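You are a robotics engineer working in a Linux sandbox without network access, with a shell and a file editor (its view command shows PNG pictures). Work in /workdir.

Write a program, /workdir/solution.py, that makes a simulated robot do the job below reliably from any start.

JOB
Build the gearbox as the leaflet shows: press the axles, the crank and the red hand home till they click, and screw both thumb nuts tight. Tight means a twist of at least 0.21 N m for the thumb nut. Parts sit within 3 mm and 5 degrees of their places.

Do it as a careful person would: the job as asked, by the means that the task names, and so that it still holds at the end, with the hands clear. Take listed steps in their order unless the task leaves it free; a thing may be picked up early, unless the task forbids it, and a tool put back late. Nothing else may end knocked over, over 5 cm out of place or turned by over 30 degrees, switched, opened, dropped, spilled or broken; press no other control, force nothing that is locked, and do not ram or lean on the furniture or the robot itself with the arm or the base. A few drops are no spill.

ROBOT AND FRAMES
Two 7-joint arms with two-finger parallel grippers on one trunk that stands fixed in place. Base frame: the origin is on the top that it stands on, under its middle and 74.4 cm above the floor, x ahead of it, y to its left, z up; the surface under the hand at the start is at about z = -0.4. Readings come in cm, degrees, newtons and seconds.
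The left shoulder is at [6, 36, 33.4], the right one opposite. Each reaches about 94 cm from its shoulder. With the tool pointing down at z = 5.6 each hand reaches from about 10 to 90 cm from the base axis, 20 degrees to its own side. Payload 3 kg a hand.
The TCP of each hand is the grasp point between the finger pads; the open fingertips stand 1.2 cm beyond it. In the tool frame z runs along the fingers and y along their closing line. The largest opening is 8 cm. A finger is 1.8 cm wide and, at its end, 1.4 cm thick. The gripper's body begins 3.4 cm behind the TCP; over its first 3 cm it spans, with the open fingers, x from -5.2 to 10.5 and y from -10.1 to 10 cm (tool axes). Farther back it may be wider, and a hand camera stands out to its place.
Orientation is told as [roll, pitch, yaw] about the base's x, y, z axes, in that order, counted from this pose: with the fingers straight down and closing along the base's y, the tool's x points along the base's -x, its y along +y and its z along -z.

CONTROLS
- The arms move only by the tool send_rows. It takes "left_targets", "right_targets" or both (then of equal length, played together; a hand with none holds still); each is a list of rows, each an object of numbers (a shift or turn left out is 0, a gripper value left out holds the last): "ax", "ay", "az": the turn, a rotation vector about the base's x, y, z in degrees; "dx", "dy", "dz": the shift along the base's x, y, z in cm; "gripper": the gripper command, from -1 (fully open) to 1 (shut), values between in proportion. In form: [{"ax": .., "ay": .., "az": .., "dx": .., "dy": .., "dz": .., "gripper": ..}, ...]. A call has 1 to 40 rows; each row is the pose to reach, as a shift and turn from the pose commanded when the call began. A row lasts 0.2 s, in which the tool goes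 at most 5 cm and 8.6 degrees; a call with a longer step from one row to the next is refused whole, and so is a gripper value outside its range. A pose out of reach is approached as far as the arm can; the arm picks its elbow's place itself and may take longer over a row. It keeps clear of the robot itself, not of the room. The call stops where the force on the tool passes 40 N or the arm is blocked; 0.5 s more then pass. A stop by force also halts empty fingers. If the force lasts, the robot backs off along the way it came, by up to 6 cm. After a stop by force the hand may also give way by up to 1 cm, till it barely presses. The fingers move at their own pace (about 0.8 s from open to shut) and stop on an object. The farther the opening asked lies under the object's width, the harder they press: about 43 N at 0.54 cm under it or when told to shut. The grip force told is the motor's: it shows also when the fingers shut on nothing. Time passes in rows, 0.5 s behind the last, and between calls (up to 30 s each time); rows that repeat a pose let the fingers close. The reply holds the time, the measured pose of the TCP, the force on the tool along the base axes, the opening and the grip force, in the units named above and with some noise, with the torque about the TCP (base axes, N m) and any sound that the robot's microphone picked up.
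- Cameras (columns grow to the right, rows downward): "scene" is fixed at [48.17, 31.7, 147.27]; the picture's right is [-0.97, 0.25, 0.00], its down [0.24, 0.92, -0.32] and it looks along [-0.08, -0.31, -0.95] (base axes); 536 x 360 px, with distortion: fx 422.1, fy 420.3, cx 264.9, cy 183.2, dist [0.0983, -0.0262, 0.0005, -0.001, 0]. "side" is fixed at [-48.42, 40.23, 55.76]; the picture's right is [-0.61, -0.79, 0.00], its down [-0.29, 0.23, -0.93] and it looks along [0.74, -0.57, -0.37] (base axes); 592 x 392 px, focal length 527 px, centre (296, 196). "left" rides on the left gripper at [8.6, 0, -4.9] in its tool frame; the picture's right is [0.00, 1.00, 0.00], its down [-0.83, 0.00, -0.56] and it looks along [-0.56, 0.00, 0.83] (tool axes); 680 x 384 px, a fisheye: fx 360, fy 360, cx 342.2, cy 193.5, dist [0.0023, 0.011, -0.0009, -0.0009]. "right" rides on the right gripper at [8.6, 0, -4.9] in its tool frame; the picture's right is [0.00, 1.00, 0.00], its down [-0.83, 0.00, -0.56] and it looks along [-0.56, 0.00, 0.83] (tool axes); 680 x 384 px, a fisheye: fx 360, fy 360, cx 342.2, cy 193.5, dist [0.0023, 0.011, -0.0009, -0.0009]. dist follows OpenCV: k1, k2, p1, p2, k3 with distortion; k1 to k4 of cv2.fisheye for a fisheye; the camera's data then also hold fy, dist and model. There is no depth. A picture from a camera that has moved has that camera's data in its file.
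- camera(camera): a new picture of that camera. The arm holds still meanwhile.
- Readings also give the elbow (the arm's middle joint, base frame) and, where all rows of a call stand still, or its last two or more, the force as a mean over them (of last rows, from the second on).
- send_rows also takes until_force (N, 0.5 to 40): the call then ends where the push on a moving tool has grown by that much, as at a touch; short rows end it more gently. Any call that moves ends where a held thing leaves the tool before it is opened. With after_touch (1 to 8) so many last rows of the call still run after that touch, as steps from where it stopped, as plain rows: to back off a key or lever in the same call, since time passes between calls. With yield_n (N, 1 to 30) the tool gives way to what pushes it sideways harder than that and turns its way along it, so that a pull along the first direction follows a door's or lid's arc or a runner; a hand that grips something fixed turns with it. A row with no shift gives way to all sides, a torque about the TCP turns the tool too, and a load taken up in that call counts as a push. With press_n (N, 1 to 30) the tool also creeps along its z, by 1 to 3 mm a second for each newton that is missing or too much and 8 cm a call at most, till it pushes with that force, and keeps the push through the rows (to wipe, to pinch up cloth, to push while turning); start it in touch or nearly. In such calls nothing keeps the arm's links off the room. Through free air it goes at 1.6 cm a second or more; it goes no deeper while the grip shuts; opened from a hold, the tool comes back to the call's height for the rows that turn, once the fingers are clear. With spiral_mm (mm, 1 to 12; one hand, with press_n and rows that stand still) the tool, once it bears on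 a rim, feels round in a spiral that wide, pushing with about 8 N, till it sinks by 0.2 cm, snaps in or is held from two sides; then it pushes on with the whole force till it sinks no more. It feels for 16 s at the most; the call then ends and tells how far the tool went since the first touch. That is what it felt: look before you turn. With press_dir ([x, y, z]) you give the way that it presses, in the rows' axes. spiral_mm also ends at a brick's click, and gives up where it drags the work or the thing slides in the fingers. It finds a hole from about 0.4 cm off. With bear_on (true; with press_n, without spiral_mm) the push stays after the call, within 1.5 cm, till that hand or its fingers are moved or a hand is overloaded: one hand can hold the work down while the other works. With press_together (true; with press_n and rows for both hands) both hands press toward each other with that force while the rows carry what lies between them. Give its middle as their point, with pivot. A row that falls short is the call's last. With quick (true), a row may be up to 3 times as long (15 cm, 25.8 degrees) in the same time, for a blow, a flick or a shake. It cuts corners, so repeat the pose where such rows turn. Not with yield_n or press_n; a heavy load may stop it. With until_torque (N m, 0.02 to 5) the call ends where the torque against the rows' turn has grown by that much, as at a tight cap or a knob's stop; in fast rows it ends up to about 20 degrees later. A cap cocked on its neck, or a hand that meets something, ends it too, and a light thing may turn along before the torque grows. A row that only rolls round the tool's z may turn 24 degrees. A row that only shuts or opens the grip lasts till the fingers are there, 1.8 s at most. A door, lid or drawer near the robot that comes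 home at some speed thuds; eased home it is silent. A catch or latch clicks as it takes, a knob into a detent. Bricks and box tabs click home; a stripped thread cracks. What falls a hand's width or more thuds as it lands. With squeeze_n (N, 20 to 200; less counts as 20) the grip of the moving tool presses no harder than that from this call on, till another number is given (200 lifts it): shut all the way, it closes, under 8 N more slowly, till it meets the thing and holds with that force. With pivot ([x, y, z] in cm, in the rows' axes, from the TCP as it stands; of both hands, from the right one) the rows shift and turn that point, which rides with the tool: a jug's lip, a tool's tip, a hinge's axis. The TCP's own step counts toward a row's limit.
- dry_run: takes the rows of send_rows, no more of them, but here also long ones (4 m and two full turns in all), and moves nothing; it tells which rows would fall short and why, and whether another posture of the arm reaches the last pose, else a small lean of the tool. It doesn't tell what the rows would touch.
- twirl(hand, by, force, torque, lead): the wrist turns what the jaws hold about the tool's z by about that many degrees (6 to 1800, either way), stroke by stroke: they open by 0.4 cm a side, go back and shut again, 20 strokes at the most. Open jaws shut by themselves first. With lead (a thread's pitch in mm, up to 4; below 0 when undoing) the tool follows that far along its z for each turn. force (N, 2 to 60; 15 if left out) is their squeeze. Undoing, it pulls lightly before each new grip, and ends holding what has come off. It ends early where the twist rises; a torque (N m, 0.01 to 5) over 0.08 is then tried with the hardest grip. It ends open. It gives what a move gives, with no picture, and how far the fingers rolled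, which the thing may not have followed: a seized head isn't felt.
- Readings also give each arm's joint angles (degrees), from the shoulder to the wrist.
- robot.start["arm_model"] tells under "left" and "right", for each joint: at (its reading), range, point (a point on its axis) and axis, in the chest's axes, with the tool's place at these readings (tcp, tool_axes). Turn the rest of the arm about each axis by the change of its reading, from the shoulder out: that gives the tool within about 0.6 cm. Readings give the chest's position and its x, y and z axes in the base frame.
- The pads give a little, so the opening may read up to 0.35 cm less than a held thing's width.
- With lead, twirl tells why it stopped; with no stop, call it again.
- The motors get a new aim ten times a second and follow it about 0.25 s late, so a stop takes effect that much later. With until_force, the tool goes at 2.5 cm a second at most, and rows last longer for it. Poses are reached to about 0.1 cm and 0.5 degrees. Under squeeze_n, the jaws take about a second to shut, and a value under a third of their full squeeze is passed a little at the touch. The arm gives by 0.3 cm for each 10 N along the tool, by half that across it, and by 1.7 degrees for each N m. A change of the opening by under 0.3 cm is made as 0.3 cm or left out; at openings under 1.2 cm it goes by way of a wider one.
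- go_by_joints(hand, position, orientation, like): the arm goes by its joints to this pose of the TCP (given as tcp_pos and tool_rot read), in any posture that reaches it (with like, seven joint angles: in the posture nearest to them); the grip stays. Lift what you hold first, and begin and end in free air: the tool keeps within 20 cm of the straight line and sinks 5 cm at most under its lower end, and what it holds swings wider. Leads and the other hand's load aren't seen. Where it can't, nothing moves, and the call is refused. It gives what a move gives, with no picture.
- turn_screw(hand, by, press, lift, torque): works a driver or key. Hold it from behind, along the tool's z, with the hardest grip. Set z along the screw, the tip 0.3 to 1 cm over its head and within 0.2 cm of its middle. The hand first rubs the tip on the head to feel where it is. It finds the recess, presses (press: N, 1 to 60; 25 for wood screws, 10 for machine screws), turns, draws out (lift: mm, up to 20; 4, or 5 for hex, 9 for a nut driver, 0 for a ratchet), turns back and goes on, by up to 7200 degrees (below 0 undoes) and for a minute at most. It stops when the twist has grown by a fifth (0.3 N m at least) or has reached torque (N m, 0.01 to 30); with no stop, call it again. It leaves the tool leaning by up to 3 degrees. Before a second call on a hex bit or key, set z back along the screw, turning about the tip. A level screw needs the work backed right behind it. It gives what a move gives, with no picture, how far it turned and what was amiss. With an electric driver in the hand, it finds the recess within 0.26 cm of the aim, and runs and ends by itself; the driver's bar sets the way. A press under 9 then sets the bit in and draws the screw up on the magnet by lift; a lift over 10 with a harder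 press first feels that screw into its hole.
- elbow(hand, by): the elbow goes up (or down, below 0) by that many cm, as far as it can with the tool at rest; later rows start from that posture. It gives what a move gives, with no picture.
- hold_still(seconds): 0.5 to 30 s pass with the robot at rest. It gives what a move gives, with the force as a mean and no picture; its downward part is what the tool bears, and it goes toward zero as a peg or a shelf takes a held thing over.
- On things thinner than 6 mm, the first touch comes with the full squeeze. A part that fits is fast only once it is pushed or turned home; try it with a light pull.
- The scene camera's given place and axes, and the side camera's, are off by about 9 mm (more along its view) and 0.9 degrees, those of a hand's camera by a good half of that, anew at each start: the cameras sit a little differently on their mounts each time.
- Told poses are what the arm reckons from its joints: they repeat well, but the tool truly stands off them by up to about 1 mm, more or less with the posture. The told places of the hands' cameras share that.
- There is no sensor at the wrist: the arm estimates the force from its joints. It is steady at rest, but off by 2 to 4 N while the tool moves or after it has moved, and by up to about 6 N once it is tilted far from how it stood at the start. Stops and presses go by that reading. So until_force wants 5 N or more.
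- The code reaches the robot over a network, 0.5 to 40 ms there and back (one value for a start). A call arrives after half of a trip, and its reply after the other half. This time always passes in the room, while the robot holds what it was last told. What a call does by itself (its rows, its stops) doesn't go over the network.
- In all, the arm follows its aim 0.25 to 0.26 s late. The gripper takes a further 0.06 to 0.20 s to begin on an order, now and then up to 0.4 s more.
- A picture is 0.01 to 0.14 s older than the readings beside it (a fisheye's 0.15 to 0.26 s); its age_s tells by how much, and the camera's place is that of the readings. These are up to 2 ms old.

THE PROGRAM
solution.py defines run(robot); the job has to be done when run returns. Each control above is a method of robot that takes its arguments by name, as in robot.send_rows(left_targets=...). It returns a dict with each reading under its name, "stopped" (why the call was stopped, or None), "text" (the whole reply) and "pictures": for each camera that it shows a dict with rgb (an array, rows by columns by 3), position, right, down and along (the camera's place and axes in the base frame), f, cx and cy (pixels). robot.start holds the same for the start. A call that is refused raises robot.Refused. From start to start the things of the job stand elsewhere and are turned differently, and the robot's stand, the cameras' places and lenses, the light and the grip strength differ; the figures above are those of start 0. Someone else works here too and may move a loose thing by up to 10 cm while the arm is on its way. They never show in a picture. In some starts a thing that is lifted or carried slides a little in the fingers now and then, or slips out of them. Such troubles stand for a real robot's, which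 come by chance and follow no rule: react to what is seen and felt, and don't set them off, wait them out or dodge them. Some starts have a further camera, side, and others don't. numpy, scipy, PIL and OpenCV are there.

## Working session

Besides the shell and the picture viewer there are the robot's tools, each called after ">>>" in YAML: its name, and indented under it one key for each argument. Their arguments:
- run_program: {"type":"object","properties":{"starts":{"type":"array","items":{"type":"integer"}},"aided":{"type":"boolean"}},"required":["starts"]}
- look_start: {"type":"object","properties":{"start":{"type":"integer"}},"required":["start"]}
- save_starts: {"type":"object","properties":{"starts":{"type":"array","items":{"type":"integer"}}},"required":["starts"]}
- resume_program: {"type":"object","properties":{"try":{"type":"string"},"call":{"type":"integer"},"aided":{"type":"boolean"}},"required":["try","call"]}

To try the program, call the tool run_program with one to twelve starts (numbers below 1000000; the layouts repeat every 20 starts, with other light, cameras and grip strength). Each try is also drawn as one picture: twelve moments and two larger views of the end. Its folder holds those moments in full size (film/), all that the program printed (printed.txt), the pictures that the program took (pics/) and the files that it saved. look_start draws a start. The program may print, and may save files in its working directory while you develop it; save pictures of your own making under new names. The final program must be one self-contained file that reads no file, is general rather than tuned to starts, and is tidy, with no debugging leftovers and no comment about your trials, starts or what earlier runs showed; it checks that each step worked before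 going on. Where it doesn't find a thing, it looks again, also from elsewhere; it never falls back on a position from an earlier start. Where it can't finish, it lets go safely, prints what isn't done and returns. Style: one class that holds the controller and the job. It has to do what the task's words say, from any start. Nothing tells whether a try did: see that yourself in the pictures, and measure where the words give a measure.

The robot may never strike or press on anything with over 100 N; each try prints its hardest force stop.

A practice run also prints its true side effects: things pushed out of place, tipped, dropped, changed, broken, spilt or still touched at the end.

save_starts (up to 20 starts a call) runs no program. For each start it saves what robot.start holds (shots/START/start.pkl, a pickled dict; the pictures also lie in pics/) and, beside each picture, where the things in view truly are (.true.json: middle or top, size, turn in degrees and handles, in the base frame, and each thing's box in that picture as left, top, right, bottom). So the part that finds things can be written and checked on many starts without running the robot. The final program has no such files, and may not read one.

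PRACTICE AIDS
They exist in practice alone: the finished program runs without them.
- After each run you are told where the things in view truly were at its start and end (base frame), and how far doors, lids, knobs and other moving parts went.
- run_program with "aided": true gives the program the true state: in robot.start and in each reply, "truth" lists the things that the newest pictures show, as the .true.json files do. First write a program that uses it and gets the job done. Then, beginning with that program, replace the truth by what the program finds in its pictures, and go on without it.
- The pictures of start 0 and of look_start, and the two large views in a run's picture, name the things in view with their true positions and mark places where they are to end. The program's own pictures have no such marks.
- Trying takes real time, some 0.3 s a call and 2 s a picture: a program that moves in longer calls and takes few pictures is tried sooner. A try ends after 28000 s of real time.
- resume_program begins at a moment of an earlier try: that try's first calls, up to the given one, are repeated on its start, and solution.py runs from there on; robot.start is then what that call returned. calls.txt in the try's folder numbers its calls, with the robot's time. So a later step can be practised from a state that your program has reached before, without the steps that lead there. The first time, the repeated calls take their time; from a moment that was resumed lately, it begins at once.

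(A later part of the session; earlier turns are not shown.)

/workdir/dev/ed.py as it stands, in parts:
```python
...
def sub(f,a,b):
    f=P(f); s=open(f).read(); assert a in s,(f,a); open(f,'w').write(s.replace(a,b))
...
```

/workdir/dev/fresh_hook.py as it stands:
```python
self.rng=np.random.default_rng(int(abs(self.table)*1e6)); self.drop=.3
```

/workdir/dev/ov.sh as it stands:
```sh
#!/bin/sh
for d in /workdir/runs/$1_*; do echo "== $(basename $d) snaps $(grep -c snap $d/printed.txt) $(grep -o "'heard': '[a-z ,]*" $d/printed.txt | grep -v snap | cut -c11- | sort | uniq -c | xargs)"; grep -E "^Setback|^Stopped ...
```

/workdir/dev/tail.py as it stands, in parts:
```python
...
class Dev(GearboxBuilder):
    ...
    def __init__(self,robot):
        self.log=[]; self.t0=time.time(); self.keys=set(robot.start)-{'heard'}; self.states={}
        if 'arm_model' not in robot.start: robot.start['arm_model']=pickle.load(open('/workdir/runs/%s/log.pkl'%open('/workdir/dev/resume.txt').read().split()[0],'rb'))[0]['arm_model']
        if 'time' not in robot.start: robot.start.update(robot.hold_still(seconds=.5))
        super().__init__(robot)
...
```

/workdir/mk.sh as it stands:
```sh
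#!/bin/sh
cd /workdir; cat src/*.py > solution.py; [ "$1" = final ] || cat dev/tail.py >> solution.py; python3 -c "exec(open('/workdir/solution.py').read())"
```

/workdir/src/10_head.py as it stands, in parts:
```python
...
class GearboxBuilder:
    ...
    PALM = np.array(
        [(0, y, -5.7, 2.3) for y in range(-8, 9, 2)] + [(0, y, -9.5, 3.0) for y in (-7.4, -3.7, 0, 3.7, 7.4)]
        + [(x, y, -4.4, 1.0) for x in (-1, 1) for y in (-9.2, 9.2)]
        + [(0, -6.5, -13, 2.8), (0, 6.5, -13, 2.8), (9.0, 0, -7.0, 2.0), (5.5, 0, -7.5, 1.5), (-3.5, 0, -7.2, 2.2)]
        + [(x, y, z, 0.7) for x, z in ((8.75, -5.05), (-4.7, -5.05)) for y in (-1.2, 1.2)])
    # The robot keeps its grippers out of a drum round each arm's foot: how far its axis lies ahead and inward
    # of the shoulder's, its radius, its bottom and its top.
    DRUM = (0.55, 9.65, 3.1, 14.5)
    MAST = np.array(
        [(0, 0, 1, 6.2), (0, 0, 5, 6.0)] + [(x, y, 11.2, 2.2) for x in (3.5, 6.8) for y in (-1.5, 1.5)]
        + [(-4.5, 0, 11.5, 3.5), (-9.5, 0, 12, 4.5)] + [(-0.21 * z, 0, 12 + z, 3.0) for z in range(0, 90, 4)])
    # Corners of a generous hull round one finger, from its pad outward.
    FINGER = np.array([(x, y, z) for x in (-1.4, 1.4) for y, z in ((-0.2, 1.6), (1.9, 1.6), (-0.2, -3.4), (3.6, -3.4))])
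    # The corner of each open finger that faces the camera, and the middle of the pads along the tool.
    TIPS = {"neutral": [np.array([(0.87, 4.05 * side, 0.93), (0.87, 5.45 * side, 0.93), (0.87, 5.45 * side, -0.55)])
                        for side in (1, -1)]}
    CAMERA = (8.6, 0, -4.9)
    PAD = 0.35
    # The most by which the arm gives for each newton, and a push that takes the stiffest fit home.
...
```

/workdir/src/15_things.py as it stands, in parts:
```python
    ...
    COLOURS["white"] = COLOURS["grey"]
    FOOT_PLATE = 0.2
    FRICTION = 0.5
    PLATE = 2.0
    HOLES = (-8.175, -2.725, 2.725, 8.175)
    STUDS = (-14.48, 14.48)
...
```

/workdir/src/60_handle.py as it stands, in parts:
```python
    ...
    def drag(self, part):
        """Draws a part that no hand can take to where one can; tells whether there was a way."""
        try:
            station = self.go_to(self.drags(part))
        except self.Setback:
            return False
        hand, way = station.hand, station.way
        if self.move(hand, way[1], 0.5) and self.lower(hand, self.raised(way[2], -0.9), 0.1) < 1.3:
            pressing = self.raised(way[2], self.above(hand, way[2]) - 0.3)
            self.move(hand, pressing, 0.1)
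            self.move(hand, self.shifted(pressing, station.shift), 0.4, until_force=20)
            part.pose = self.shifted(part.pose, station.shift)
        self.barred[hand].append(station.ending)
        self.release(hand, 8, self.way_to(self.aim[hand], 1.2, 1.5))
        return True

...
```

```bash
cd /workdir && cat > /tmp/e10.py <<'EOF'
import sys; sys.path.insert(0,'/workdir/dev')
from ed import *
sub('10_head','''+ [(-4.5, 0, 11.5, 3.5), (-9.5, 0, 12, 4.5)] + [(-0.21 * z, 0, 12 + z, 3.0) for z in range(0, 90, 4)])''','''+ [(-4.5, 0, 11.5, 3.5), (-9.5, 0, 12, 4.5), (-20, 0, 104, 14)]
        + [(-0.21 * z, 0, 12 + z, 3.0) for z in range(0, 90, 4)])''')
sub('10_head','''    MAST = np.array(''','''    # Balls that cover the mast between the arms and the head on it.
    MAST = np.array(''')
sub('60_handle','0.4, until_force=20)','0.4, until_force=30)')
sub('15_things','''    FOOT_PLATE = 0.2
    FRICTION = 0.5
    PLATE = 2.0
''','''    # The thickness of the plates under the arms' feet, and the friction of a part on the table.
    FOOT_PLATE, FRICTION = 0.2, 0.5
    # The base's thickness, its holes and studs along its length, and the slots of the axles' holder.
    PLATE = 2.0
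''')
EOF
python3 /tmp/e10.py && grep -n FOOT_PLATE src/*.py; cat src/20_see.py src/22_fit.py src/24_find.py
```

```text
src/15_things.py:21:    FOOT_PLATE, FRICTION = 0.2, 0.5
src/24_find.py:10:            low = np.clip(self.FOOT_PLATE - pose[2, 3], low, kind.height)

    # ================================================================== pictures
    def view(self, hand, picture, tool, opening):
        """A picture with its camera's told pose, and its colours measured against the table's wood."""
        rgb = picture["rgb"]
        told = np.eye(4)
        told[:3] = np.transpose([picture[key] for key in ("right", "down", "along", "position")])
        lens = np.array([[picture["f"], 0, picture["cx"]], [0, picture["fy"], picture["cy"]], [0, 0, 1]])
        view = SimpleNamespace(hand=hand, tool=tool, told=told, lens=lens, dist=np.array(picture["dist"], float),
                               rgb=rgb, masks={},
                               border=np.pad(np.zeros(np.subtract(rgb.shape[:2], 8), np.uint8), 4, constant_values=1))
        view.hidden = view.border.copy()
        for side in (1, -1):
            finger = self.apply(tool, (self.FINGER + (0, opening / 2, 0)) * (1, side, 1))
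            cv2.fillConvexPoly(view.hidden, cv2.convexHull(self.project(view, finger).astype(np.int32)), 1)
        logs = np.log(cv2.GaussianBlur(rgb.astype(np.float32), (0, 0), 0.8) + 4)
        tint = np.dstack([logs[..., :2] - logs[..., 1:], logs.mean(2)])
        view.tint = (tint - self.wood_tint(view, tint)).astype(np.float32)
        return view

    def wood_tint(self, view, tint):
        """How the table looks in a picture: at first its commonest warm colour just ahead of the robot."""
        pixels = np.argwhere(view.hidden[::4, ::4] == 0) * 4
        samples, known = tint[tuple(pixels.T)], self.tints[view.hand]
        if known:
            wood, radii = np.median(known, 0), (0.08, 0.06)
        else:
            wood, radii = np.array([0.21, 0.39, 4.4]), (0.2, 0.14, 0.1, 0.06)
            distance = np.linalg.norm(self.cast(view, pixels[:, ::-1], self.table) - (30, 0, 0), axis=1)
            samples = samples[distance < np.quantile(distance, 0.2)]
        for radius in radii:
            near = np.linalg.norm(samples[:, :2] - wood[:2], axis=1) < radius
            if near.sum() > 100:
                wood = np.median(samples[near], 0)
        known.append(wood)
        return wood

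    def mask(self, view, colour):
        """The pixels of a colour.

        Two are told from the grey base by their pattern: steel is a narrow band, and white is nowhere wide and smooth.
        """
        if colour not in view.masks:
            rows = np.array(self.COLOURS[colour], np.float32)
            mask = (rows[:, :3] @ view.tint.reshape(-1, 3).T + rows[:, 3:] > 0).all(0).reshape(view.tint.shape[:2])
            if colour == "steel":
                layers = cv2.medianBlur(np.dstack([mask, view.tint[..., 2], mask]), 5)
                narrow = cv2.morphologyEx(layers, cv2.MORPH_TOPHAT, np.ones((35, 35))).max(2) > 0.16
                mask &= cv2.morphologyEx(narrow.astype(np.uint8), cv2.MORPH_CLOSE, np.ones((5, 5))) > 0
            if colour == "white":
                light = cv2.GaussianBlur(view.tint[..., 2], (0, 0), 1.3)
                smooth = (mask & (cv2.morphologyEx(light, cv2.MORPH_GRADIENT, np.ones((3, 3))) < 0.06)).astype(np.uint8)
                wide = cv2.distanceTransform(cv2.medianBlur(smooth, 5), cv2.DIST_L2, 3) > 14
                mask &= cv2.distanceTransform((~wide).astype(np.uint8), cv2.DIST_L2, 3) > 18
                mask &= cv2.dilate(cv2.erode(mask.astype(np.uint8), np.ones((11, 11))), np.ones((25, 25))) > 0
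            view.masks[colour] = mask.astype(np.uint8)
        return view.masks[colour]

    def camera(self, view):
        """Where the camera truly was: its told pose, corrected by how it sits on its mount."""
        return view.told @ self.seating[view.hand]

    def project(self, view, points, camera=None):
        camera = self.camera(view) if camera is None else camera
        local = (np.reshape(points, (-1, 3)) - camera[:3, 3]) @ camera[:3, :3]
        off_axis = np.hypot(local[:, 0], local[:, 1]) + 1e-9
        angle = np.minimum(np.arctan2(off_axis, local[:, 2]), 1.6)
        bent = angle * np.polyval(np.r_[view.dist[::-1], 1], angle ** 2)
        return local[:, :2] * (bent / off_axis)[:, None] * view.lens.diagonal()[:2] + view.lens[:2, 2]

    def rays(self, view, pixels):
        flat = cv2.fisheye.undistortPoints(np.reshape(pixels, (-1, 1, 2)).astype(float), view.lens, view.dist)
        rays = np.c_[flat[:, 0], np.ones(len(flat))] @ self.camera(view)[:3, :3].T
        return rays / np.linalg.norm(rays, axis=1)[:, None]

    def cast(self, view, pixels, height):
        """Where the pixels' rays meet a level plane."""
        eye, rays = self.camera(view)[:3, 3], self.rays(view, pixels)
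        return eye + rays * (height - eye[2]) / np.minimum(rays[:, 2:], -1e-3)

    @staticmethod
    def sample(image, pixels):
        """Values of an image at a grid of pixels."""
        return cv2.remap(image, pixels.astype(np.float32), None, cv2.INTER_LINEAR, borderMode=cv2.BORDER_REPLICATE)

    # ================================================================== outlines
    @staticmethod
    def cylinder(radius, low, high, x=0.0, corners=32):
        turn = np.linspace(0, 2 * np.pi, corners, endpoint=False)
        return np.array([(x + radius * np.cos(a), radius * np.sin(a), z) for z in {low, high} for a in turn])

    @staticmethod
    def box(xs, ys, zs):
        return np.array(list(product(xs, ys, zs)), float)

    @staticmethod
    def solids(shape, but="any"):
        return [solid for colour, solids in shape.items() for solid in solids if colour not in (but, "any")]

    @staticmethod
    def contour(solid, eye):
        """The corners round a convex solid's silhouette, and the directions in which an eye sees them."""
        sight = (solid - eye) / np.linalg.norm(solid - eye, axis=1)[:, None]
        axis = sight.mean(0)
        across = np.cross(axis, (0.6, 0.8, 0.3))
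        flat = sight @ np.transpose([across, np.cross(axis, across)]) / np.maximum(sight @ axis, 0.02)[:, None]
        order = cv2.convexHull((400 * flat).astype(np.float32), returnPoints=False)[:, 0]
        order = np.r_[order, order[0]]
        return solid[order], sight[order]

    def outline(self, view, solids, camera, covers=()):
        """Points on the joint outline of convex solids that no higher cover hides, their pixels and outward normals."""
        eye = camera[:3, 3]
        rings = [self.contour(solid, eye) for solid in (*solids, *covers)]
        cones = [np.cross(sight[:-1], sight[1:]).T for _, sight in rings]
        tops = [np.inf] * len(solids) + [cover[:, 2].max() - 0.1 for cover in covers]
        points, ahead = [], []
        for (corners, sight), own in zip(rings[:len(solids)], cones):
            run = np.r_[0, np.linalg.norm(np.diff(sight, axis=0), axis=1).cumsum()] * view.lens[0, 0]
            stops = np.arange(0.5, run[-1] - 0.2, max(1.5, run[-1] / 240))
            here, onward = (np.transpose([np.interp(at, run, column) for column in corners.T])
                            for at in (stops, stops + 0.2))
            free = np.ones(len(here), bool)
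            for cone, top in zip(cones, tops):
                if cone is not own:
                    free &= (((here - eye) @ cone).min(1) < 1e-9) | (here[:, 2] > top)
            points.append(here[free])
            ahead.append(onward[free])
        points = np.vstack(points)
        pixels = self.project(view, points, camera)
        along = self.project(view, np.vstack(ahead), camera) - pixels
        return points, pixels, along[:, ::-1] * (1, -1) / (np.linalg.norm(along, axis=1)[:, None] + 1e-12)

    def in_sight(self, view, pixels):
        height, width = view.hidden.shape
        column, row = np.clip(pixels, 0, (width - 1, height - 1)).astype(int).T
        return view.hidden[row, column] == 0

    def edges(self, view, shape, camera, reach):
        """Looks across a shape's outline, so many pixels each way, for the edge of its colour.

        Returns rows of point (3), normal (2), pixel of the edge (2), its offset and its strength.
        """
        found = [np.zeros((0, 9))]
        steps = np.arange(-reach - 3, reach + 3.1, 0.5)
        for colour in (colour for colour in shape if colour != "cover"):
            points, pixels, normals = self.outline(view, shape[colour], camera, self.solids(shape, colour))
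            seen = self.in_sight(view, pixels)
            if not seen.any():
                continue
            points, pixels, normals = points[seen], pixels[seen], normals[seen]
            lines = pixels[:, None] + steps[:, None] * normals[:, None]
            member = self.sample(self.mask(view, colour), lines).cumsum(1, dtype=float) / 6
            inner, outer = member[:, 6:-6] - member[:, :-12], member[:, 12:] - member[:, 6:-6]
            profile = self.sample(view.rgb, lines).astype(float)
            slope = np.linalg.norm(profile[:, 4:] - profile[:, :-4], axis=2)[:, 4:-4]
            contrast = slope / (np.linalg.norm(profile, axis=2).mean(1, keepdims=True) + 30)
            strength = inner - outer + inner * np.minimum(contrast / 0.2, 1)
            middle = steps[6:-6]
            best = (strength - 0.4 * np.abs(middle) / reach).argmax(1)
            weight = (slope ** 2 + 1) * np.maximum(1 - ((middle - middle[best, None]) / 2.5) ** 2, 0)
            offset = weight @ middle / weight.sum(1)
            found.append(np.c_[points, normals, pixels + offset[:, None] * normals, offset,
                               strength[np.arange(len(best)), best]])
        return np.vstack(found)

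    def adjust(self, views, shapes, cameras, spread, reaches):
        """Finds the values for which cameras(values), each in its shape's frame, see the outlines in place."""
        spread = np.array(spread, float)
        values, nudges = np.zeros(len(spread)), np.diag(spread)[spread > 0]
        for reach in reaches:
            matches = [self.edges(*each, reach) for each in zip(views, shapes, cameras(values))]
            matches = [rows[rows[:, 8] > 0.5] for rows in matches]

            def misses(trial):
                return np.concatenate([((self.project(view, rows[:, :3], camera) - rows[:, 5:7]) * rows[:, 3:5]).sum(1)
                                       for view, camera, rows in zip(views, cameras(trial), matches)])

            miss = misses(values)
            slopes = np.array([(misses(values + nudge / 1000) - miss) * 1000 for nudge in nudges])
            step, so_far = np.zeros(len(nudges)), values[spread > 0] / spread[spread > 0]
            for scale in np.array([1, 0.5, 0.25, 0.25]) * reach:
                weighted = slopes * 0.1 / (1 + ((miss + step @ slopes) / scale) ** 2)
                step = -np.linalg.solve(weighted @ slopes.T + np.eye(len(step)), weighted @ miss + so_far)
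            values = values + step @ nudges
        return values

    @staticmethod
    def nudged(pose, by):
        """A pose shifted by the first three values and turned about its own origin by the last three."""
        moved = pose.copy()
        moved[:3, :3] = cv2.Rodrigues(np.radians(by[3:6]))[0] @ pose[:3, :3]
        moved[:3, 3] += by[:3]
        return moved

    def fit(self, views, shape, pose, spread, reaches=(9, 5, 3)):
        """Moves a shape, by about the given spreads (three shifts, three turns), onto its outline in the views."""
        cameras = np.array([self.camera(view) for view in views])
        return self.nudged(pose, self.adjust(
            views, [shape] * len(views), lambda by: np.linalg.inv(self.nudged(pose, by)) @ cameras, spread, reaches))

    # ================================================================== finding things
    def shape(self, kind, pose):
        """What shows of a thing: the arms' foot plates hide what stands low in them, and polished sides mirror the table.

        The base shows with all that is built on it; parts without a plain outline only count as a cover.
        """
        low = kind.mirror
        if any((np.abs(pose[:3, 3] - shoulder + (3, 0, 0))[:2] < (13, 10)).all() for shoulder in self.shoulder.values()):
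            low = np.clip(self.FOOT_PLATE - pose[2, 3], low, kind.height)
        low = (-99, -99, low if pose[2, 2] > 0.9 else 0)
        shape = {colour: [np.maximum(solid, low) for solid in solids] for colour, solids in kind.shape.items()}
        if kind.colour == "white" and pose[2, 2] < 0:
            shape = {"grey": shape["white"]}
        if kind.colour == "brass" and any(self.on_pin(pose, step) for step in self.steps):
            shape["cover"] = [self.cylinder(0.5, kind.top, kind.top + 5)]
        for part in (part for part in self.parts if part.seat is not None and kind is self.kinds["base"]):
            colour = part.kind.colour if part.name in ("sleeve", "bridge", "ring", "nut") else "cover"
            shape[colour] = shape.get(colour, []) + [self.apply(part.seat, solid) for solid in self.solids(part.kind.shape)]
        return shape

    def agreement(self, view, shape, pose):
        """How well a silhouette covers a patch of its colours, from 0 to 1, or None if little of it is in sight."""
        corners = self.apply(pose, np.vstack(self.solids(shape, "cover") + shape.get("any", [])))
        middle = (corners.min(0) + corners.max(0)) / 2
        if self.in_sight(view, self.project(view, middle + np.clip(corners - middle, -4, 4))).mean() < 0.6:
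            return None
        if "steel" in shape and pose[2, 2] > 0.9:
            return float(self.upright(view, middle[None])[0])
        pixels, camera = self.project(view, corners), np.linalg.inv(pose) @ self.camera(view)
        rim = int(2 + 0.15 * min(*cv2.minAreaRect(pixels.astype(np.float32))[1], 80))
        left, top = np.maximum(pixels.min(0) - rim, 0).astype(int)
        window = np.s_[top:int(pixels[:, 1].max()) + rim, left:int(pixels[:, 0].max()) + rim]
        seen = view.hidden[window] == 0
        areas = {colour: np.zeros(seen.shape, np.uint8) for colour in shape if colour != "any"}
        for colour, area in areas.items():
            for solid in shape[colour]:
                ring = self.outline(view, [solid], camera)[1]
                cv2.fillPoly(area, [((ring - (left, top)) * 16).astype(np.int32)], 1, shift=4)
        layers = sum(areas.values())
        areas.pop("cover", None)
        beyond = cv2.distanceTransform((layers == 0).astype(np.uint8), cv2.DIST_L2, 3)
        shares = []
        for colour, area in areas.items():
            mask = (self.mask(view, colour)[window] > 0) & seen
            inside = (cv2.erode(area, None) > 0) & seen & (mask | (layers == 1))
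            spill = mask[(beyond > 0) & (beyond < rim)].sum() * (not shares)
            if inside.any():
                shares.append(mask[inside].sum() / (inside.sum() + 2 * spill + 1))
            if shares and colour == "steel":
                shares = [np.sqrt(shares[0] * self.glint(view, pose))]
        if "any" in shape:
            rows = self.edges(view, {"any": shape["any"], "cover": self.solids(shape)}, camera, 3)
            shares += [np.sum(np.clip(rows[:, 8], 0, 1) * (np.abs(rows[:, 7]) < 2)) / (len(rows) + 1)][:len(rows)]
        return float(np.mean(shares + shares[:1])) if shares else None

    def glint(self, view, pose):
        """The share of a lying axle's length along which a streak runs that is brighter than both its flanks."""
        across = np.cross(pose[:3, 2], pose[:3, 3] - self.camera(view)[:3, 3])
        grid = [pose[:3, 3] + along * pose[:3, 2] + aside * across / np.linalg.norm(across)
                for along, aside in product(np.linspace(0.2, 7.2, 30), np.linspace(-0.48, 0.48, 13))]
        light = self.sample(view.tint[..., 2], self.project(view, grid)[None]).reshape(10, 3, 13).mean(1)
        flanks = np.maximum(np.minimum.accumulate(light, 1), np.minimum.accumulate(light[:, ::-1], 1)[:, ::-1])
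        return np.minimum((light - flanks).max(1) / 0.15, 1).mean()

    def upright(self, view, tops):
        """How much each of some places looks like a standing axle's top: a grey spot with two long edges under it."""
        sight = tops - self.camera(view)[:3, 3]
        across = np.cross(sight, (0, 0, 1)) / np.hypot(*sight.T[:2])[:, None]
        beyond = tops + 0.7 * np.cross(across, sight) / np.linalg.norm(sight, axis=1)[:, None]
        spine = np.stack([beyond, tops, *(tops - (0, 0, down) for down in np.linspace(0.6, 4.2, 20))], 1)
        grid = spine[:, :, None] + np.linspace(-0.64, 0.64, 9)[:, None] * across[:, None, None]
        tint = self.sample(view.tint, self.project(view, grid).reshape(len(tops), -1, 2)).reshape(grid.shape)
        spot = tint[:, 1, 3:6].mean(1)
        grey = np.clip(spot @ self.COLOURS["steel"][0][:3] / 0.22, 0, 1)
        distinct = np.minimum(np.linalg.norm(tint[:, (0, 1, 1), (4, 0, 8)] - spot[:, None], axis=2) / 0.2, 1).mean(1)
        slopes = (tint[:, 2:, 2:, 2] - tint[:, 2:, :-2, 2]).reshape(-1, 4, 5, 7)
        steady = np.abs(slopes.mean(2)) - slopes.std(2)
        edged = np.clip(np.minimum(steady[..., :2].max(2), steady[..., -2:].max(2)) / 0.05, 0, 1).mean(1)
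        return 0.95 * np.sqrt(grey * distinct) * (0.3 + 0.7 * edged) * self.in_sight(view, self.project(view, tops))

    def belief(self, views, kind, pose):
        """How well the better views agree with a thing in a pose; one view alone leaves it in doubt."""
        shares = [self.agreement(view, self.shape(kind, pose), pose) for view in views]
        shares = sorted(share for share in shares if share is not None)
        best = shares[len(shares) // 4:]
        return sum(best) / max(len(best), 1.5)

    def floor(self, support):
        """The height of the table, or of a wide block's true top."""
        return support[0, -1] + 0.25 if len(support) else self.table

    def blobs(self, view, kind, rest, support):
        """Place and long direction of each patch that could be a thing resting so on the table or on a block."""
        colour = next(iter(self.shape(kind, rest)))
        labels, stats, centres = cv2.connectedComponentsWithStats(self.mask(view, colour) & ~view.hidden)[1:]
        height = self.floor(support) + self.apply(rest, kind.middle)[2]
        places = self.cast(view, np.nan_to_num(centres), height)
        distance = np.linalg.norm(places - self.camera(view)[:3, 3], axis=1)
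        size = stats[:, 4] * (distance / view.lens[0, 0]) ** 2 / kind.area
        likely = (stats[:, 4] > 20) & (size > 0.25) & (size < 3.5) & (distance < 70) & self.on_table(places)
        if len(support):
            likely &= self.block_gaps(places * (1, 1, 0), support) < 1.5
        for index in np.flatnonzero(likely[1:]) + 1:
            spots = self.cast(view, cv2.findNonZero((labels == index).astype(np.uint8)), height)
            long_way = np.linalg.svd(spots - spots.mean(0), full_matrices=False)[2][0]
            run = (spots - places[index]) @ long_way
            unseen = (kind.length - np.ptp(run)) / 2
            for slide in (unseen, -unseen) if unseen > 1 else (0,):
                place = places[index] + long_way * ((run.min() + run.max()) / 2 + slide)
                yield distance[index] + 5 * abs(slide), view, place, self.heading(long_way)

    def nearest_views(self, views, place, count):
        seeing = [view for view in views if self.in_sight(view, self.project(view, place))[0]]
        return sorted(seeing, key=lambda view: np.linalg.norm(view.told[:3, 3] - place))[:count]

    def refit(self, views, kind, pose, reaches, rise=0.0, lean=0.0):
        """A thing's pose fitted to some views; it may also rise and lean by about so much."""
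        turn = 20 * (kind.turns > 1 or abs(pose[2, 2]) < 0.999)
        return self.fit(views, self.shape(kind, pose), pose, (1.5, 1.5, rise, lean, lean, turn), reaches)

    def candidates(self, views, name, fallen):
        """Every place where the pictures may show a thing of one kind, with its best pose there."""
        kind, found, blocks = self.kinds[name], [], self.blocks()
        supports = [blocks[:0]] + [block[None] for block in blocks if fallen and block[3:5].min() + block[5] > 1.3]
        for support, rest in product(supports, kind.rests + kind.falls * fallen):
            tried = []
            blobs = (blob for view in views for blob in self.blobs(view, kind, rest, support))
            for _, view, place, long_way in sorted(blobs, key=lambda blob: blob[0]):
                if (sum(self.apart(place, other) < 1.5 for other in tried) > 1 or self.claimed(place, kind, self.parts)
                        or self.claimed(place, kind, [part for part in found if part.belief > 0.88])):
                    continue
                tried.append(place)
                trials, turns = [], kind.turns if abs(rest[2, 2]) > 0.99 else 8
                for turn in range(turns):
                    pose = self.pose(yaw=long_way + turn * 360 / turns) @ rest
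                    pose = self.shifted(pose, place - self.apply(pose, kind.middle))
                    pose = self.refit([view], kind, pose, (14, 7, 4) if kind.area > 5 else (6, 3))
                    trials.append((self.agreement(view, self.shape(kind, pose), pose) or 0, pose))
                near = self.nearest_views(views, place, 6)
                for share, pose in sorted(trials, key=lambda trial: -trial[0])[:1 + turns // 4]:
                    floor = self.apply(pose, kind.corners)[:, 2].min()
                    for reaches, rise, lean in (((9, 6, 4), 0.05, 0), ((20, 14, 9, 6, 4), 1, 20))[:(share > 0.35) * (1 + fallen)]:
                        pose = self.refit(near, kind, pose, reaches, rise, lean)
                        sunk = max(floor - 0.2 - self.apply(pose, kind.corners)[:, 2].min(), 0) * fallen
                        found.append(self.part(name, pose, self.belief(near, kind, pose) - lean / 330 - min(sunk, 0.3)))
        return found + [axle for support in supports * (name == "axle") for axle in self.standing_axles(views, support)]

    def standing_axles(self, views, support):
        """Yields the likeliest axles that stand free on the table or on a square block; all near views have to agree."""
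        kind, tops, blocks, floor = self.kinds["axle"], np.zeros((0, 3)), self.blocks(), self.floor(support)
        for view in () if support[:, 5].any() else views:
            pixels = np.argwhere(self.mask(view, "steel")[::3, ::3])[:, ::-1] * 3
            places = self.cast(view, np.vstack([pixels, (0, 0)]), floor + kind.height)
            under, beside, tall = (self.block_gaps(places * (1, 1, 0), some) for some in (
                support, blocks[blocks[:, -1] > floor], blocks[blocks[:, -1] > floor + 3.2]))
            places = places[(np.linalg.norm(places - view.told[:3, 3], axis=1) < 45) & self.on_table(places)
                            & (under * len(support) < 0.2) & (beside > 0.3) & (tall > 1.2)]
            if len(places):
                tops = np.vstack([tops, places[self.upright(view, places).argsort()[-25:]]])
        for _ in range(2):
            if len(tops):
                top = tops[np.sort([self.upright(view, tops) for view in views], 0)[-4:].sum(0).argmax()]
                tops, near = tops[np.linalg.norm(tops - top, axis=1) > 1.4], self.nearest_views(views, top, 6)
                around = top + self.box(*[np.linspace(-0.2, 0.2, 5)] * 2, (0,))
                shares = [self.upright(view, around) for view in near] + [np.full(len(around), 0.4)] * (3 - len(near))
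                beliefs = 1 / np.mean(1 / np.maximum(shares, 0.15), 0)
                yield self.part("axle", self.pose(around[beliefs.argmax()] - (0, 0, kind.height)), beliefs.max())

    def part(self, name, pose, belief):
        return SimpleNamespace(name=name, kind=self.kinds[name], pose=pose, belief=belief, seat=None,
                               taken_at=[], stuck=False, confirmed=False)

    def claimed(self, place, kind, parts):
        """Whether one of some parts accounts for a kind's colour at a place."""
        return any(self.apart(place, self.middle(part)) < max(part.kind.width / 2, 1.4,
                                                              part.kind.height / 2 * np.hypot(*part.pose[:2, 2]))
                   for part in parts if part.kind.colour == kind.colour)

    def middle(self, part):
        return self.apply(self.place_of(part), part.kind.middle)

    # ================================================================== the table
    def chart(self, view):
        """Enters the bare wood that a picture shows into the map of the table."""
        bare = cv2.erode(self.mask(view, "wood"), np.ones((5, 5)))
        pixels = np.argwhere(bare[::3, ::3])[:, ::-1] * 3
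        if len(pixels):
            pixels = pixels[self.rays(view, pixels)[:, 2] < -0.45]
        if len(pixels):
            places = self.cast(view, pixels, self.table)
            self.wood[self.cells(places)] = 1
            self.widen_room(places[:, :2])

    def cells(self, places):
        index = np.clip(np.rint(places[..., :2]).astype(int) + self.MAP, 0, 2 * self.MAP - 1)
        return index[..., 0], index[..., 1]

    def outline_unknown(self):
        """Maps the distance from the wide stretches where no wood was seen; the leaflet stands in one of them."""
        grid = np.dstack(np.mgrid[-self.MAP:self.MAP, -self.MAP:self.MAP])
        covered = (grid @ self.walls[:, :2].T + self.walls[:, 2]).max(-1) < -2
        covered &= cv2.morphologyEx(self.wood, cv2.MORPH_CLOSE, np.ones((3, 3))) == 0
        covered &= (grid[..., 0] > 22) | (np.abs(grid[..., 1]) > 56)
        wide = cv2.distanceTransform(covered.astype(np.uint8), cv2.DIST_L2, 5) > 8
        covered &= cv2.distanceTransform((~wide).astype(np.uint8), cv2.DIST_L2, 5) < 12
        self.margin = (cv2.distanceTransform((~covered).astype(np.uint8), cv2.DIST_L2, 5).clip(0, 99)
                       - cv2.distanceTransform(covered.astype(np.uint8), cv2.DIST_L2, 5))

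    def on_table(self, places):
        inside = (places[:, :2] @ self.walls[:, :2].T + self.walls[:, 2]).max(1) < -2
        return inside & (self.margin[self.cells(places)] > 0)
```

```bash
cd /workdir && cp dev/fresh.py dev/fresh_state.py && cat dev/fresh_hook.py >> dev/fresh.py && sed -i 's/self.drop=.3/self.drop=.2/' dev/fresh.py && cat dev/fresh.py && ./mk.sh
```

```text
self.states[self.n]=pickle.dumps(dict({k:getattr(self,k) for k in 'parts base seating table wood margin free walls tints backward'.split()},index=0)); print('STATE',self.n)
self.rng=np.random.default_rng(int(abs(self.table)*1e6)); self.drop=.2
```

>>> run_program:
  starts: [40,42,51,55,56,58]
  aided: true

```text
start 40: the program ran to its end; ended at 2034 s after 1173 calls; force stops 0; side effects: none; picture: runs/050_start40/film.png
truly, at the start (base frame, cm): gearbox base middle [25.8, -18.6, 4.5], turned -89.0 degrees; short brass collar middle [8.0, -50.9, -0.4], turned 122.0 degrees; short brass collar middle [24.2, -38.6, -0.4], turned -50.0 degrees; medium brass collar middle [46.3, -52.8, 0.1], turned 154.0 degrees; tall brass collar middle [22.3, -49.0, 0.7], turned 32.0 degrees; input pinion middle [13.9, -24.0, 2.5], turned -5.0 degrees; double gear middle [38.4, -61.4, 1.2], turned -18.0 degrees; double gear middle [52.9, 24.9, 0.7], turned -179.0 degrees; output gear middle [14.6, -65.0, 1.7], turned 40.0 degrees; pillar sleeve middle [42.7, 25.3, 1.8], turned -112.0 degrees; pillar sleeve middle [34.8, -16.2, 1.8], turned 81.0 degrees; wooden bridge middle [42.3, -17.0, -0.4], turned -85.0 degrees; scale ring middle [59.6, -46.7, -0.5], turned -3.0 degrees; steel axle middle [29.8, 15.4, 3.4], turned -147.0 degrees; steel axle middle [32.0, 12.1, 3.4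], turned -147.0 degrees; steel axle middle [34.2, 8.7, 3.4], turned -147.0 degrees
truly, at the end (base frame, cm): gearbox base middle [25.7, -18.7, 4.5], turned -89.0 degrees; short brass collar middle [25.7, -15.9, 1.6], turned 166.0 degrees; medium brass collar middle [25.8, -21.4, 2.1], turned -178.0 degrees; tall brass collar middle [25.9, -26.9, 2.7], turned 73.0 degrees; input pinion middle [25.6, -10.5, 5.5], turned 15.0 degrees; double gear middle [25.7, -15.9, 4.2], turned 86.0 degrees; double gear middle [25.7, -21.4, 4.8], turned 61.0 degrees; output gear middle [26.0, -26.9, 6.9], turned 109.0 degrees; pillar sleeve middle [26.1, -33.1, 3.8], turned -117.0 degrees; pillar sleeve middle [25.4, -4.2, 3.8], turned 111.0 degrees; wooden bridge middle [25.8, -18.7, 6.9], turned -89.0 degrees; scale ring middle [25.9, -26.9, 7.9], turned 132.0 degrees; steel axle middle [25.8, -21.4, 3.6], turned -132.0 degrees; steel axle middle [25.7, -15.9, 3.6], turned -134.0 degrees; thumb nut middle [25.4, -4.2, 8.2], turned -66.0 degrees; thumb nut middle [26.1, -33.1, 8.2], turned 67.0 degrees

start 42: the program ran to its end; ended at 2436 s after 1450 calls; force stops 2, the hardest at 45 N; side effects: none; picture: runs/050_start42/film.png
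truly, at the start (base frame, cm): gearbox base middle [25.9, -21.2, 4.8], turned -109.0 degrees; short brass collar middle [43.5, -35.8, -0.1], turned 85.0 degrees; short brass collar middle [58.2, -42.9, -0.1], turned 158.0 degrees; medium brass collar middle [44.3, -31.5, 0.5], turned 14.0 degrees; tall brass collar middle [32.0, -52.7, 1.0], turned -60.0 degrees; input pinion middle [26.1, 9.2, 2.9], turned 46.0 degrees; double gear middle [18.0, -53.2, 1.6], turned 48.0 degrees; double gear middle [46.6, 15.2, 1.0], turned 88.0 degrees; output gear middle [37.8, -66.9, 2.1], turned -134.0 degrees; pillar sleeve middle [51.9, -24.0, 2.1], turned -114.0 degrees; pillar sleeve middle [45.9, -46.4, 2.1], turned 135.0 degrees; wooden bridge middle [42.0, -11.9, -0.1], turned -91.0 degrees; scale ring middle [34.1, -44.0, -0.1], turned 145.0 degrees; steel axle middle [16.7, 11.5, 3.8], turned -176.0 degrees; steel axle middle [17.0, 7.5, 3.8], turned -176.0 degrees; steel axle middle [17.2, 3.5, 3.8], turned -176.0 degrees
truly, at the end (base frame, cm): gearbox base middle [25.9, -21.2, 4.8], turned -109.0 degrees; short brass collar middle [28.7, -13.5, 1.9], turned -148.0 degrees; medium brass collar middle [25.0, -23.8, 2.5], turned -151.0 degrees; tall brass collar middle [23.2, -28.9, 3.0], turned -52.0 degrees; input pinion middle [28.6, -13.5, 5.9], turned 66.0 degrees; double gear middle [26.8, -18.7, 4.6], turned 135.0 degrees; double gear middle [25.0, -23.8, 5.1], turned 36.0 degrees; output gear middle [23.3, -29.0, 7.3], turned -60.0 degrees; pillar sleeve middle [21.2, -34.9, 4.1], turned -16.0 degrees; pillar sleeve middle [30.8, -7.6, 4.1], turned -168.0 degrees; wooden bridge middle [26.0, -21.3, 7.3], turned -109.0 degrees; scale ring middle [23.3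, -28.9, 8.2], turned -174.0 degrees; steel axle middle [28.7, -13.5, 4.0], turned 144.0 degrees; steel axle middle [26.8, -18.6, 4.0], turned 129.0 degrees; steel axle middle [25.0, -23.8, 4.0], turned 143.0 degrees; steel axle middle [23.2, -28.9, 4.0], turned 111.0 degrees

start 51: the program ran to its end; ended at 1199 s after 591 calls; force stops 0; side effects: none; picture: runs/050_start51/film.png
truly, at the start (base frame, cm): gearbox base middle [25.1, 24.3, 5.3], turned -130.0 degrees; short brass collar middle [13.3, 28.0, 0.4], turned -107.0 degrees; short brass collar middle [8.2, 18.9, 0.4], turned -35.0 degrees; tall brass collar middle [6.3, 14.0, 1.5], turned -20.0 degrees; input pinion middle [45.1, 62.5, 3.3], turned -134.0 degrees; double gear middle [11.8, 1.9, 2.0], turned -37.0 degrees; double gear middle [23.9, 47.8, 1.5], turned -88.0 degrees; output gear middle [9.5, -12.1, 2.5], turned 30.0 degrees; pillar sleeve middle [44.8, 52.6, 2.6], turned -64.0 degrees; pillar sleeve middle [-0.3, -14.6, 2.6], turned -143.0 degrees; wooden bridge middle [39.8, 15.0, 0.4], turned -116.0 degrees; scale ring middle [38.2, -15.3, 0.3], turned -145.0 degrees; steel axle middle [51.7, 45.9, 4.2], turned 127.0 degrees; steel axle middle [48.5, 43.5, 4.2], turned 127.0 degrees; steel axle middle [45.3, 41.1, 4.2], turned 127.0 degrees; steel axle middle [42.1, 38.7, 4.2], turned 127.0 degrees
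truly, at the end (base frame, cm): gearbox base middle [25.1, 24.3, 5.3], turned -130.0 degrees; short brass collar middle [13.3, 28.0, 0.4], turned -107.0 degrees; short brass collar middle [28.1, 10.0, 0.4], turned -5.0 degrees; medium brass collar middle [-10.7, -11.2, 0.9], turned -155.0 degrees; tall brass collar middle [23.9, 4.0, 1.5], turned 9.0 degrees; input pinion middle [45.1, 62.5, 3.3], turned -134.0 degrees; double gear middle [11.8, 1.9, 2.0], turned -37.0 degrees; double gear middle [23.9, 47.8, 1.5], turned -88.0 degrees; output gear middle [9.5, -12.1, 2.5], turned 30.0 degrees; pillar sleeve middle [44.8, 52.6, 2.6], turned -64.0 degrees; pillar sleeve middle [-0.3, -14.6, 2.6], turned -143.0 degrees; wooden bridge middle [39.8, 15.0, 0.4], turned -116.0 degrees; scale ring middle [38.2, -15.3, 0.3], turned -145.0 degrees; steel axle middle [51.7, 45.9, 4.2], turned 127.0 degrees; steel axle middle [48.5, 43.5, 4.2], turned 127.0 degrees; steel axle middle [45.3, 41.1, 4.2], turned 127.0 degrees

start 55: the program ran to its end; ended at 2275 s after 1221 calls; force stops 0; side effects: none; picture: runs/050_start55/film.png
truly, at the start (base frame, cm): gearbox base middle [25.8, 13.6, 4.9], turned -88.0 degrees; short brass collar middle [0.8, -9.7, 0.0], turned 82.0 degrees; short brass collar middle [26.3, -6.4, 0.0], turned -142.0 degrees; medium brass collar middle [24.1, -31.1, 0.6], turned 84.0 degrees; tall brass collar middle [42.2, -22.6, 1.1], turned 115.0 degrees; input pinion middle [13.0, 21.0, 3.0], turned 158.0 degrees; double gear middle [52.0, -12.2, 1.7], turned 134.0 degrees; double gear middle [18.0, 58.5, 1.1], turned -102.0 degrees; output gear middle [10.7, 3.3, 2.2], turned 20.0 degrees; pillar sleeve middle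 [45.3, 10.0, 2.2], turned -12.0 degrees; pillar sleeve middle [20.3, -6.6, 2.2], turned -127.0 degrees; wooden bridge middle [39.4, 13.3, 0.0], turned -86.0 degrees; scale ring middle [27.2, -21.1, 0.0], turned -61.0 degrees; steel axle middle [22.3, 46.7, 3.9], turned -178.0 degrees; steel axle middle [22.5, 42.7, 3.9], turned -178.0 degrees; steel axle middle [22.7, 38.7, 3.9], turned -178.0 degrees
truly, at the end (base frame, cm): gearbox base middle [25.7, 13.6, 4.9], turned -88.0 degrees; short brass collar middle [25.7, 16.3, 2.0], turned 119.0 degrees; short brass collar middle [25.5, 21.8, 2.0], turned -70.0 degrees; medium brass collar middle [25.9, 10.9, 2.6], turned 68.0 degrees; tall brass collar middle [26.1, 5.5, 3.1], turned 168.0 degrees; input pinion middle [25.4, 21.8, 6.0], turned 158.0 degrees; double gear middle [25.6, 16.3, 4.7], turned -150.0 degrees; double gear middle [25.9, 10.9, 5.2], turned -174.0 degrees; output gear middle [26.1, 5.5, 7.4], turned 28.0 degrees; pillar sleeve middle [25.2, 28.1, 4.2], turned -36.0 degrees; pillar sleeve middle [26.3, -0.9, 4.2], turned -175.0 degrees; wooden bridge middle [25.7, 13.7, 7.4], turned -88.0 degrees; scale ring middle [26.1, 5.4, 8.3], turned -121.0 degrees; steel axle middle [25.4, 21.8, 4.1], turned 123.0 degrees; steel axle middle [25.6, 16.4, 4.1], turned 108.0 degrees; steel axle middle [25.9, 10.9, 4.1], turned 2.0 degrees

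start 56: the program ran to its end; ended at 1783 s after 962 calls; force stops 0; side effects: none; picture: runs/050_start56/film.png
truly, at the start (base frame, cm): gearbox base middle [29.3, 1.0, 4.6], turned -94.0 degrees; short brass collar middle [12.2, -18.6, -0.3], turned -27.0 degrees; short brass collar middle [15.9, -3.3, -0.3], turned -143.0 degrees; medium brass collar middle [14.4, -28.5, 0.2], turned -51.0 degrees; tall brass collar middle [21.2, -1.0, 0.8], turned -160.0 degrees; input pinion middle [45.7, -7.9, 2.6], turned 31.0 degrees; double gear middle [3.7, -20.4, 1.3], turned 85.0 degrees; double gear middle [53.9, 43.1, 0.8], turned 19.0 degrees; output gear middle [54.0, -21.9, 1.8], turned -151.0 degrees; pillar sleeve middle [52.2, 13.3, 1.8], turned 143.0 degrees; pillar sleeve middle [14.7, 5.3, 1.8], turned -95.0 degrees; wooden bridge middle [38.7, 3.5, -0.3], turned -93.0 degrees; scale ring middle [41.5, -25.0, -0.4], turned 72.0 degrees; steel axle middle [24.6, 38.2, 3.5], turned -171.0 degrees; steel axle middle [25.2, 34.2, 3.5], turned -171.0 degrees; steel axle middle [25.9, 30.3, 3.5], turned -171.0 degrees
truly, at the end (base frame, cm): gearbox base middle [29.3, 1.1, 4.6], turned -94.0 degrees; short brass collar middle [29.8, 9.2, 1.7], turned -53.0 degrees; short brass collar middle [29.5, 3.8, 1.7], turned -70.0 degrees; medium brass collar middle [29.0, -1.6, 2.2], turned 149.0 degrees; tall brass collar middle [28.7, -7.1, 2.8], turned -172.0 degrees; input pinion middle [29.8, 9.2, 5.6], turned 22.0 degrees; double gear middle [29.5, 3.8, 4.3], turned -2.0 degrees; double gear middle [29.0, -1.6, 4.9], turned -68.0 degrees; output gear middle [28.7, -7.1, 7.0], turned -120.0 degrees; pillar sleeve middle [30.3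, 15.6, 3.8], turned 100.0 degrees; pillar sleeve middle [28.2, -13.4, 3.8], turned -169.0 degrees; wooden bridge middle [29.2, 1.1, 7.0], turned 86.0 degrees; scale ring middle [28.6, -7.1, 8.0], turned 107.0 degrees; steel axle middle [28.7, -7.1, 3.7], turned 83.0 degrees; steel axle middle [29.1, -1.7, 3.7], turned -97.0 degrees; steel axle middle [29.5, 3.8, 3.7], turned 132.0 degrees

start 58: the program ran to its end; ended at 2069 s after 1165 calls; force stops 1, the hardest at 40 N; side effects: none; picture: runs/050_start58/film.png
truly, at the start (base frame, cm): gearbox base middle [28.2, -10.3, 5.0], turned -87.0 degrees; short brass collar middle [19.6, -26.9, 0.1], turned 50.0 degrees; short brass collar middle [39.5, -34.4, 0.1], turned -10.0 degrees; medium brass collar middle [19.1, -55.1, 0.6], turned 98.0 degrees; tall brass collar middle [28.6, -36.4, 1.2], turned 38.0 degrees; input pinion middle [46.6, 4.6, 3.0], turned 110.0 degrees; double gear middle [60.1, -26.7, 1.7], turned 35.0 degrees; double gear middle [11.4, 22.1, 1.2], turned 31.0 degrees; output gear middle [11.2, -15.5, 2.2], turned -5.0 degrees; pillar sleeve middle [16.7, 5.3, 2.3], turned -157.0 degrees; pillar sleeve middle [44.6, -10.6, 2.3], turned 45.0 degrees; wooden bridge middle [37.3, -5.7, 0.1], turned -88.0 degrees; scale ring middle [30.8, -50.4, 0.0], turned -69.0 degrees; steel axle middle [23.4, 25.1, 3.9], turned -177.0 degrees; steel axle middle [23.6, 21.1, 3.9], turned -177.0 degrees; steel axle middle [23.8, 17.1, 3.9], turned -177.0 degrees
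truly, at the end (base frame, cm): gearbox base middle [28.1, -10.4, 5.0], turned -88.0 degrees; short brass collar middle [27.7, -2.2, 2.1], turned 130.0 degrees; short brass collar middle [27.9, -7.7, 2.1], turned -2.0 degrees; medium brass collar middle [28.2, -13.1, 2.6], turned 152.0 degrees; tall brass collar middle [28.4, -18.5, 3.2], turned -105.0 degrees; input pinion middle [27.7, -2.3, 6.0], turned 93.0 degrees; double gear middle [27.9, -7.7, 4.7], turned 76.0 degrees; double gear middle [28.2, -13.1, 5.3], turned 102.0 degrees; output gear middle [28.4, -18.6, 7.4], turned -3.0 degrees; pillar sleeve middle [27.5, 4.1, 4.3], turned -54.0 degrees; wooden bridge middle [28.0, -10.4, 7.4], turned -88.0 degrees; scale ring middle [28.4, -18.6, 8.4], turned 20.0 degrees; steel axle middle [28.4, -18.6, 4.1], turned -146.0 degrees; steel axle middle [28.2, -13.1, 4.1], turned -145.0 degrees; steel axle middle [28.0, -7.7, 4.1], turned 136.0 degrees; steel axle middle [27.7, -2.2, 4.1], turned 165.0 degrees
```

```bash
cd /workdir && sh dev/ov.sh 050 60 | grep -v "located\|DROP" | uniq -c | cut -c1-170
```

```text
      1 == 050_start40 snaps 6 
      1 the nut slipped.
      1 the arm did not get there.
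      1 the red hand slipped.
      1 the red hand is not where it was.
      1 The gearbox is built.
      1 == 050_start42 snaps 6 
      1 the axle slipped.
      1 the fingers missed the axle.
      1 the tall collar slipped.
      1 the white gear slipped.
      1 the sleeve slipped.
      1 the base is not where it was.
      1 the nut sits 27 mm high.
      1 the fingers missed the nut.
      1 The gearbox is built.
      1 == 050_start51 snaps 0 
      1 no hand got at the short collar.
      1 the axle slipped.
      1 no hand got at the axle.
      1 Stopped: the axle is lost. Not done: axle, axle, axle, axle, short collar, short collar, medium collar, tall collar, pin
      1 == 050_start55 snaps 6 
      2 no hand got at the nut.
      1 the axle is not where it was.
      1 the axle slipped.
      1 the tall collar slipped.
      1 the blue gear slipped.
      1 the sleeve slipped.
      1 the nut slipped.
      1 The gearbox is built.
      1 == 050_start56 snaps 6 1 thud, thud
      2 the axle slipped.
      1 the nut is not where it was.
      1 The gearbox is built.
      1 == 050_start58 snaps 6 
      1 the tall collar slipped.
      1 the white gear slipped.
      1 the blue gear slipped.
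      1 the sleeve is not where it was.
      1 the sleeve slipped.
      1 the bridge slipped.
      1 the base is not where it was.
      2 the ring slipped.
      1 the nut slipped.
      1 The gearbox is built.
```

```bash
cd /workdir && grep -v "^    #" runs/050_start51/printed.txt | grep -v "^part" | cut -c1-170; grep -n "force on the tool passed\|passe" runs/050_start42/printed.txt runs/050_start58/printed.txt | cut -c1-250
```

```text
  feel 0 2.0 -> 0.032
STATE 77
table -0.02
  pick tall collar right [ 6.31 13.93 -0.02] tilt 20 w 1.8 cost 2.14 [ 35.  27.  46. 134.   0.  32.  74.]
  agree pick 0.87
  picked: op 1.75 held [-0.9   0.    2.92]
  put down tall collar [24.    4.   -0.02] 1.0
  drag short collar right [1.67 2.49 0.  ] [-20.  21. 117.] [ 3.87 16.92  4.13] [ 31.  42.  50. 135. -10.  15. -31.]
Setback: no hand got at the short collar.
  located short collar [ 9.78 21.49 -0.02] -> [ 9.68 21.39 -0.02] up 1.0 belief 0.9
  pick short collar right [ 9.68 21.39 -0.02] tilt -20 w 1.8 cost 2.25 [ 40.  34.  40. 129.  -6.  18. -66.]
  agree pick 0.88
  picked: op 1.67 held [ 0.37 -0.    1.52]
  put down short collar [28.   10.   -0.02] 1.0
STEP 0 # 149 axle -8.175 t 288.0 real 552 base [25.05 24.35 -0.04] -130.23
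  pick axle right [42.02 38.76  0.52] tilt -20 w 0.8 cost 0.52 [63. 51.  2. 73. -1. 35. -3.]
  agree pick 0.95
  picked: op 0.8 held [2.04 0.   6.02]
  DROP axle [30. 31. 11.]
Setback: the axle slipped.
  located axle [30.32 30.6   5.04] -> [48.2  10.37  0.47] up 0.0 belief 0.68
  drag axle right [-3.03  3.98  0.  ] [ 52.  11. 134.] [46.57 10.09  3.08] [ 88.  57. -32.  91. -21.  65. -63.]
Setback: no hand got at the axle.
Stopped: the axle is lost. Not done: axle, axle, axle, axle, short collar, short collar, medium collar, tall collar, pinion, white gear, blue gear, green gear, sleeve, sl
END t 1198.8 real 1617
                                                                                                                                                                          
runs/050_start42/printed.txt:77:    #97 l send {'until_force': 7} [ 25.8  -21.18   2.61] [  0.1   0.  175.7] F [0.5 1.6 0.5] Tz 0.05 op 0.16 0.0 the force on the tool passed its limit at 40 N (the readings are from  
runs/050_start42/printed.txt:250:    #234 l send  [ 22.27 -28.72   6.83] [  0.5 -41.  157.9] F [0.7 0.8 0.8] Tz 0.11 op 2.59 0.0 the force on the tool passed its limit at 45 N (the readings are from  
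runs/050_start58/printed.txt:754:    #703 l send {'until_force': 7} [ 28.77 -24.79   8.23] [  0.    0.  -12.4] F [-1.2 -0.6  0.8] Tz 0.0 op 1.32 0.1 the force on the tool passed its limit at 40 N (the readings are from  
```

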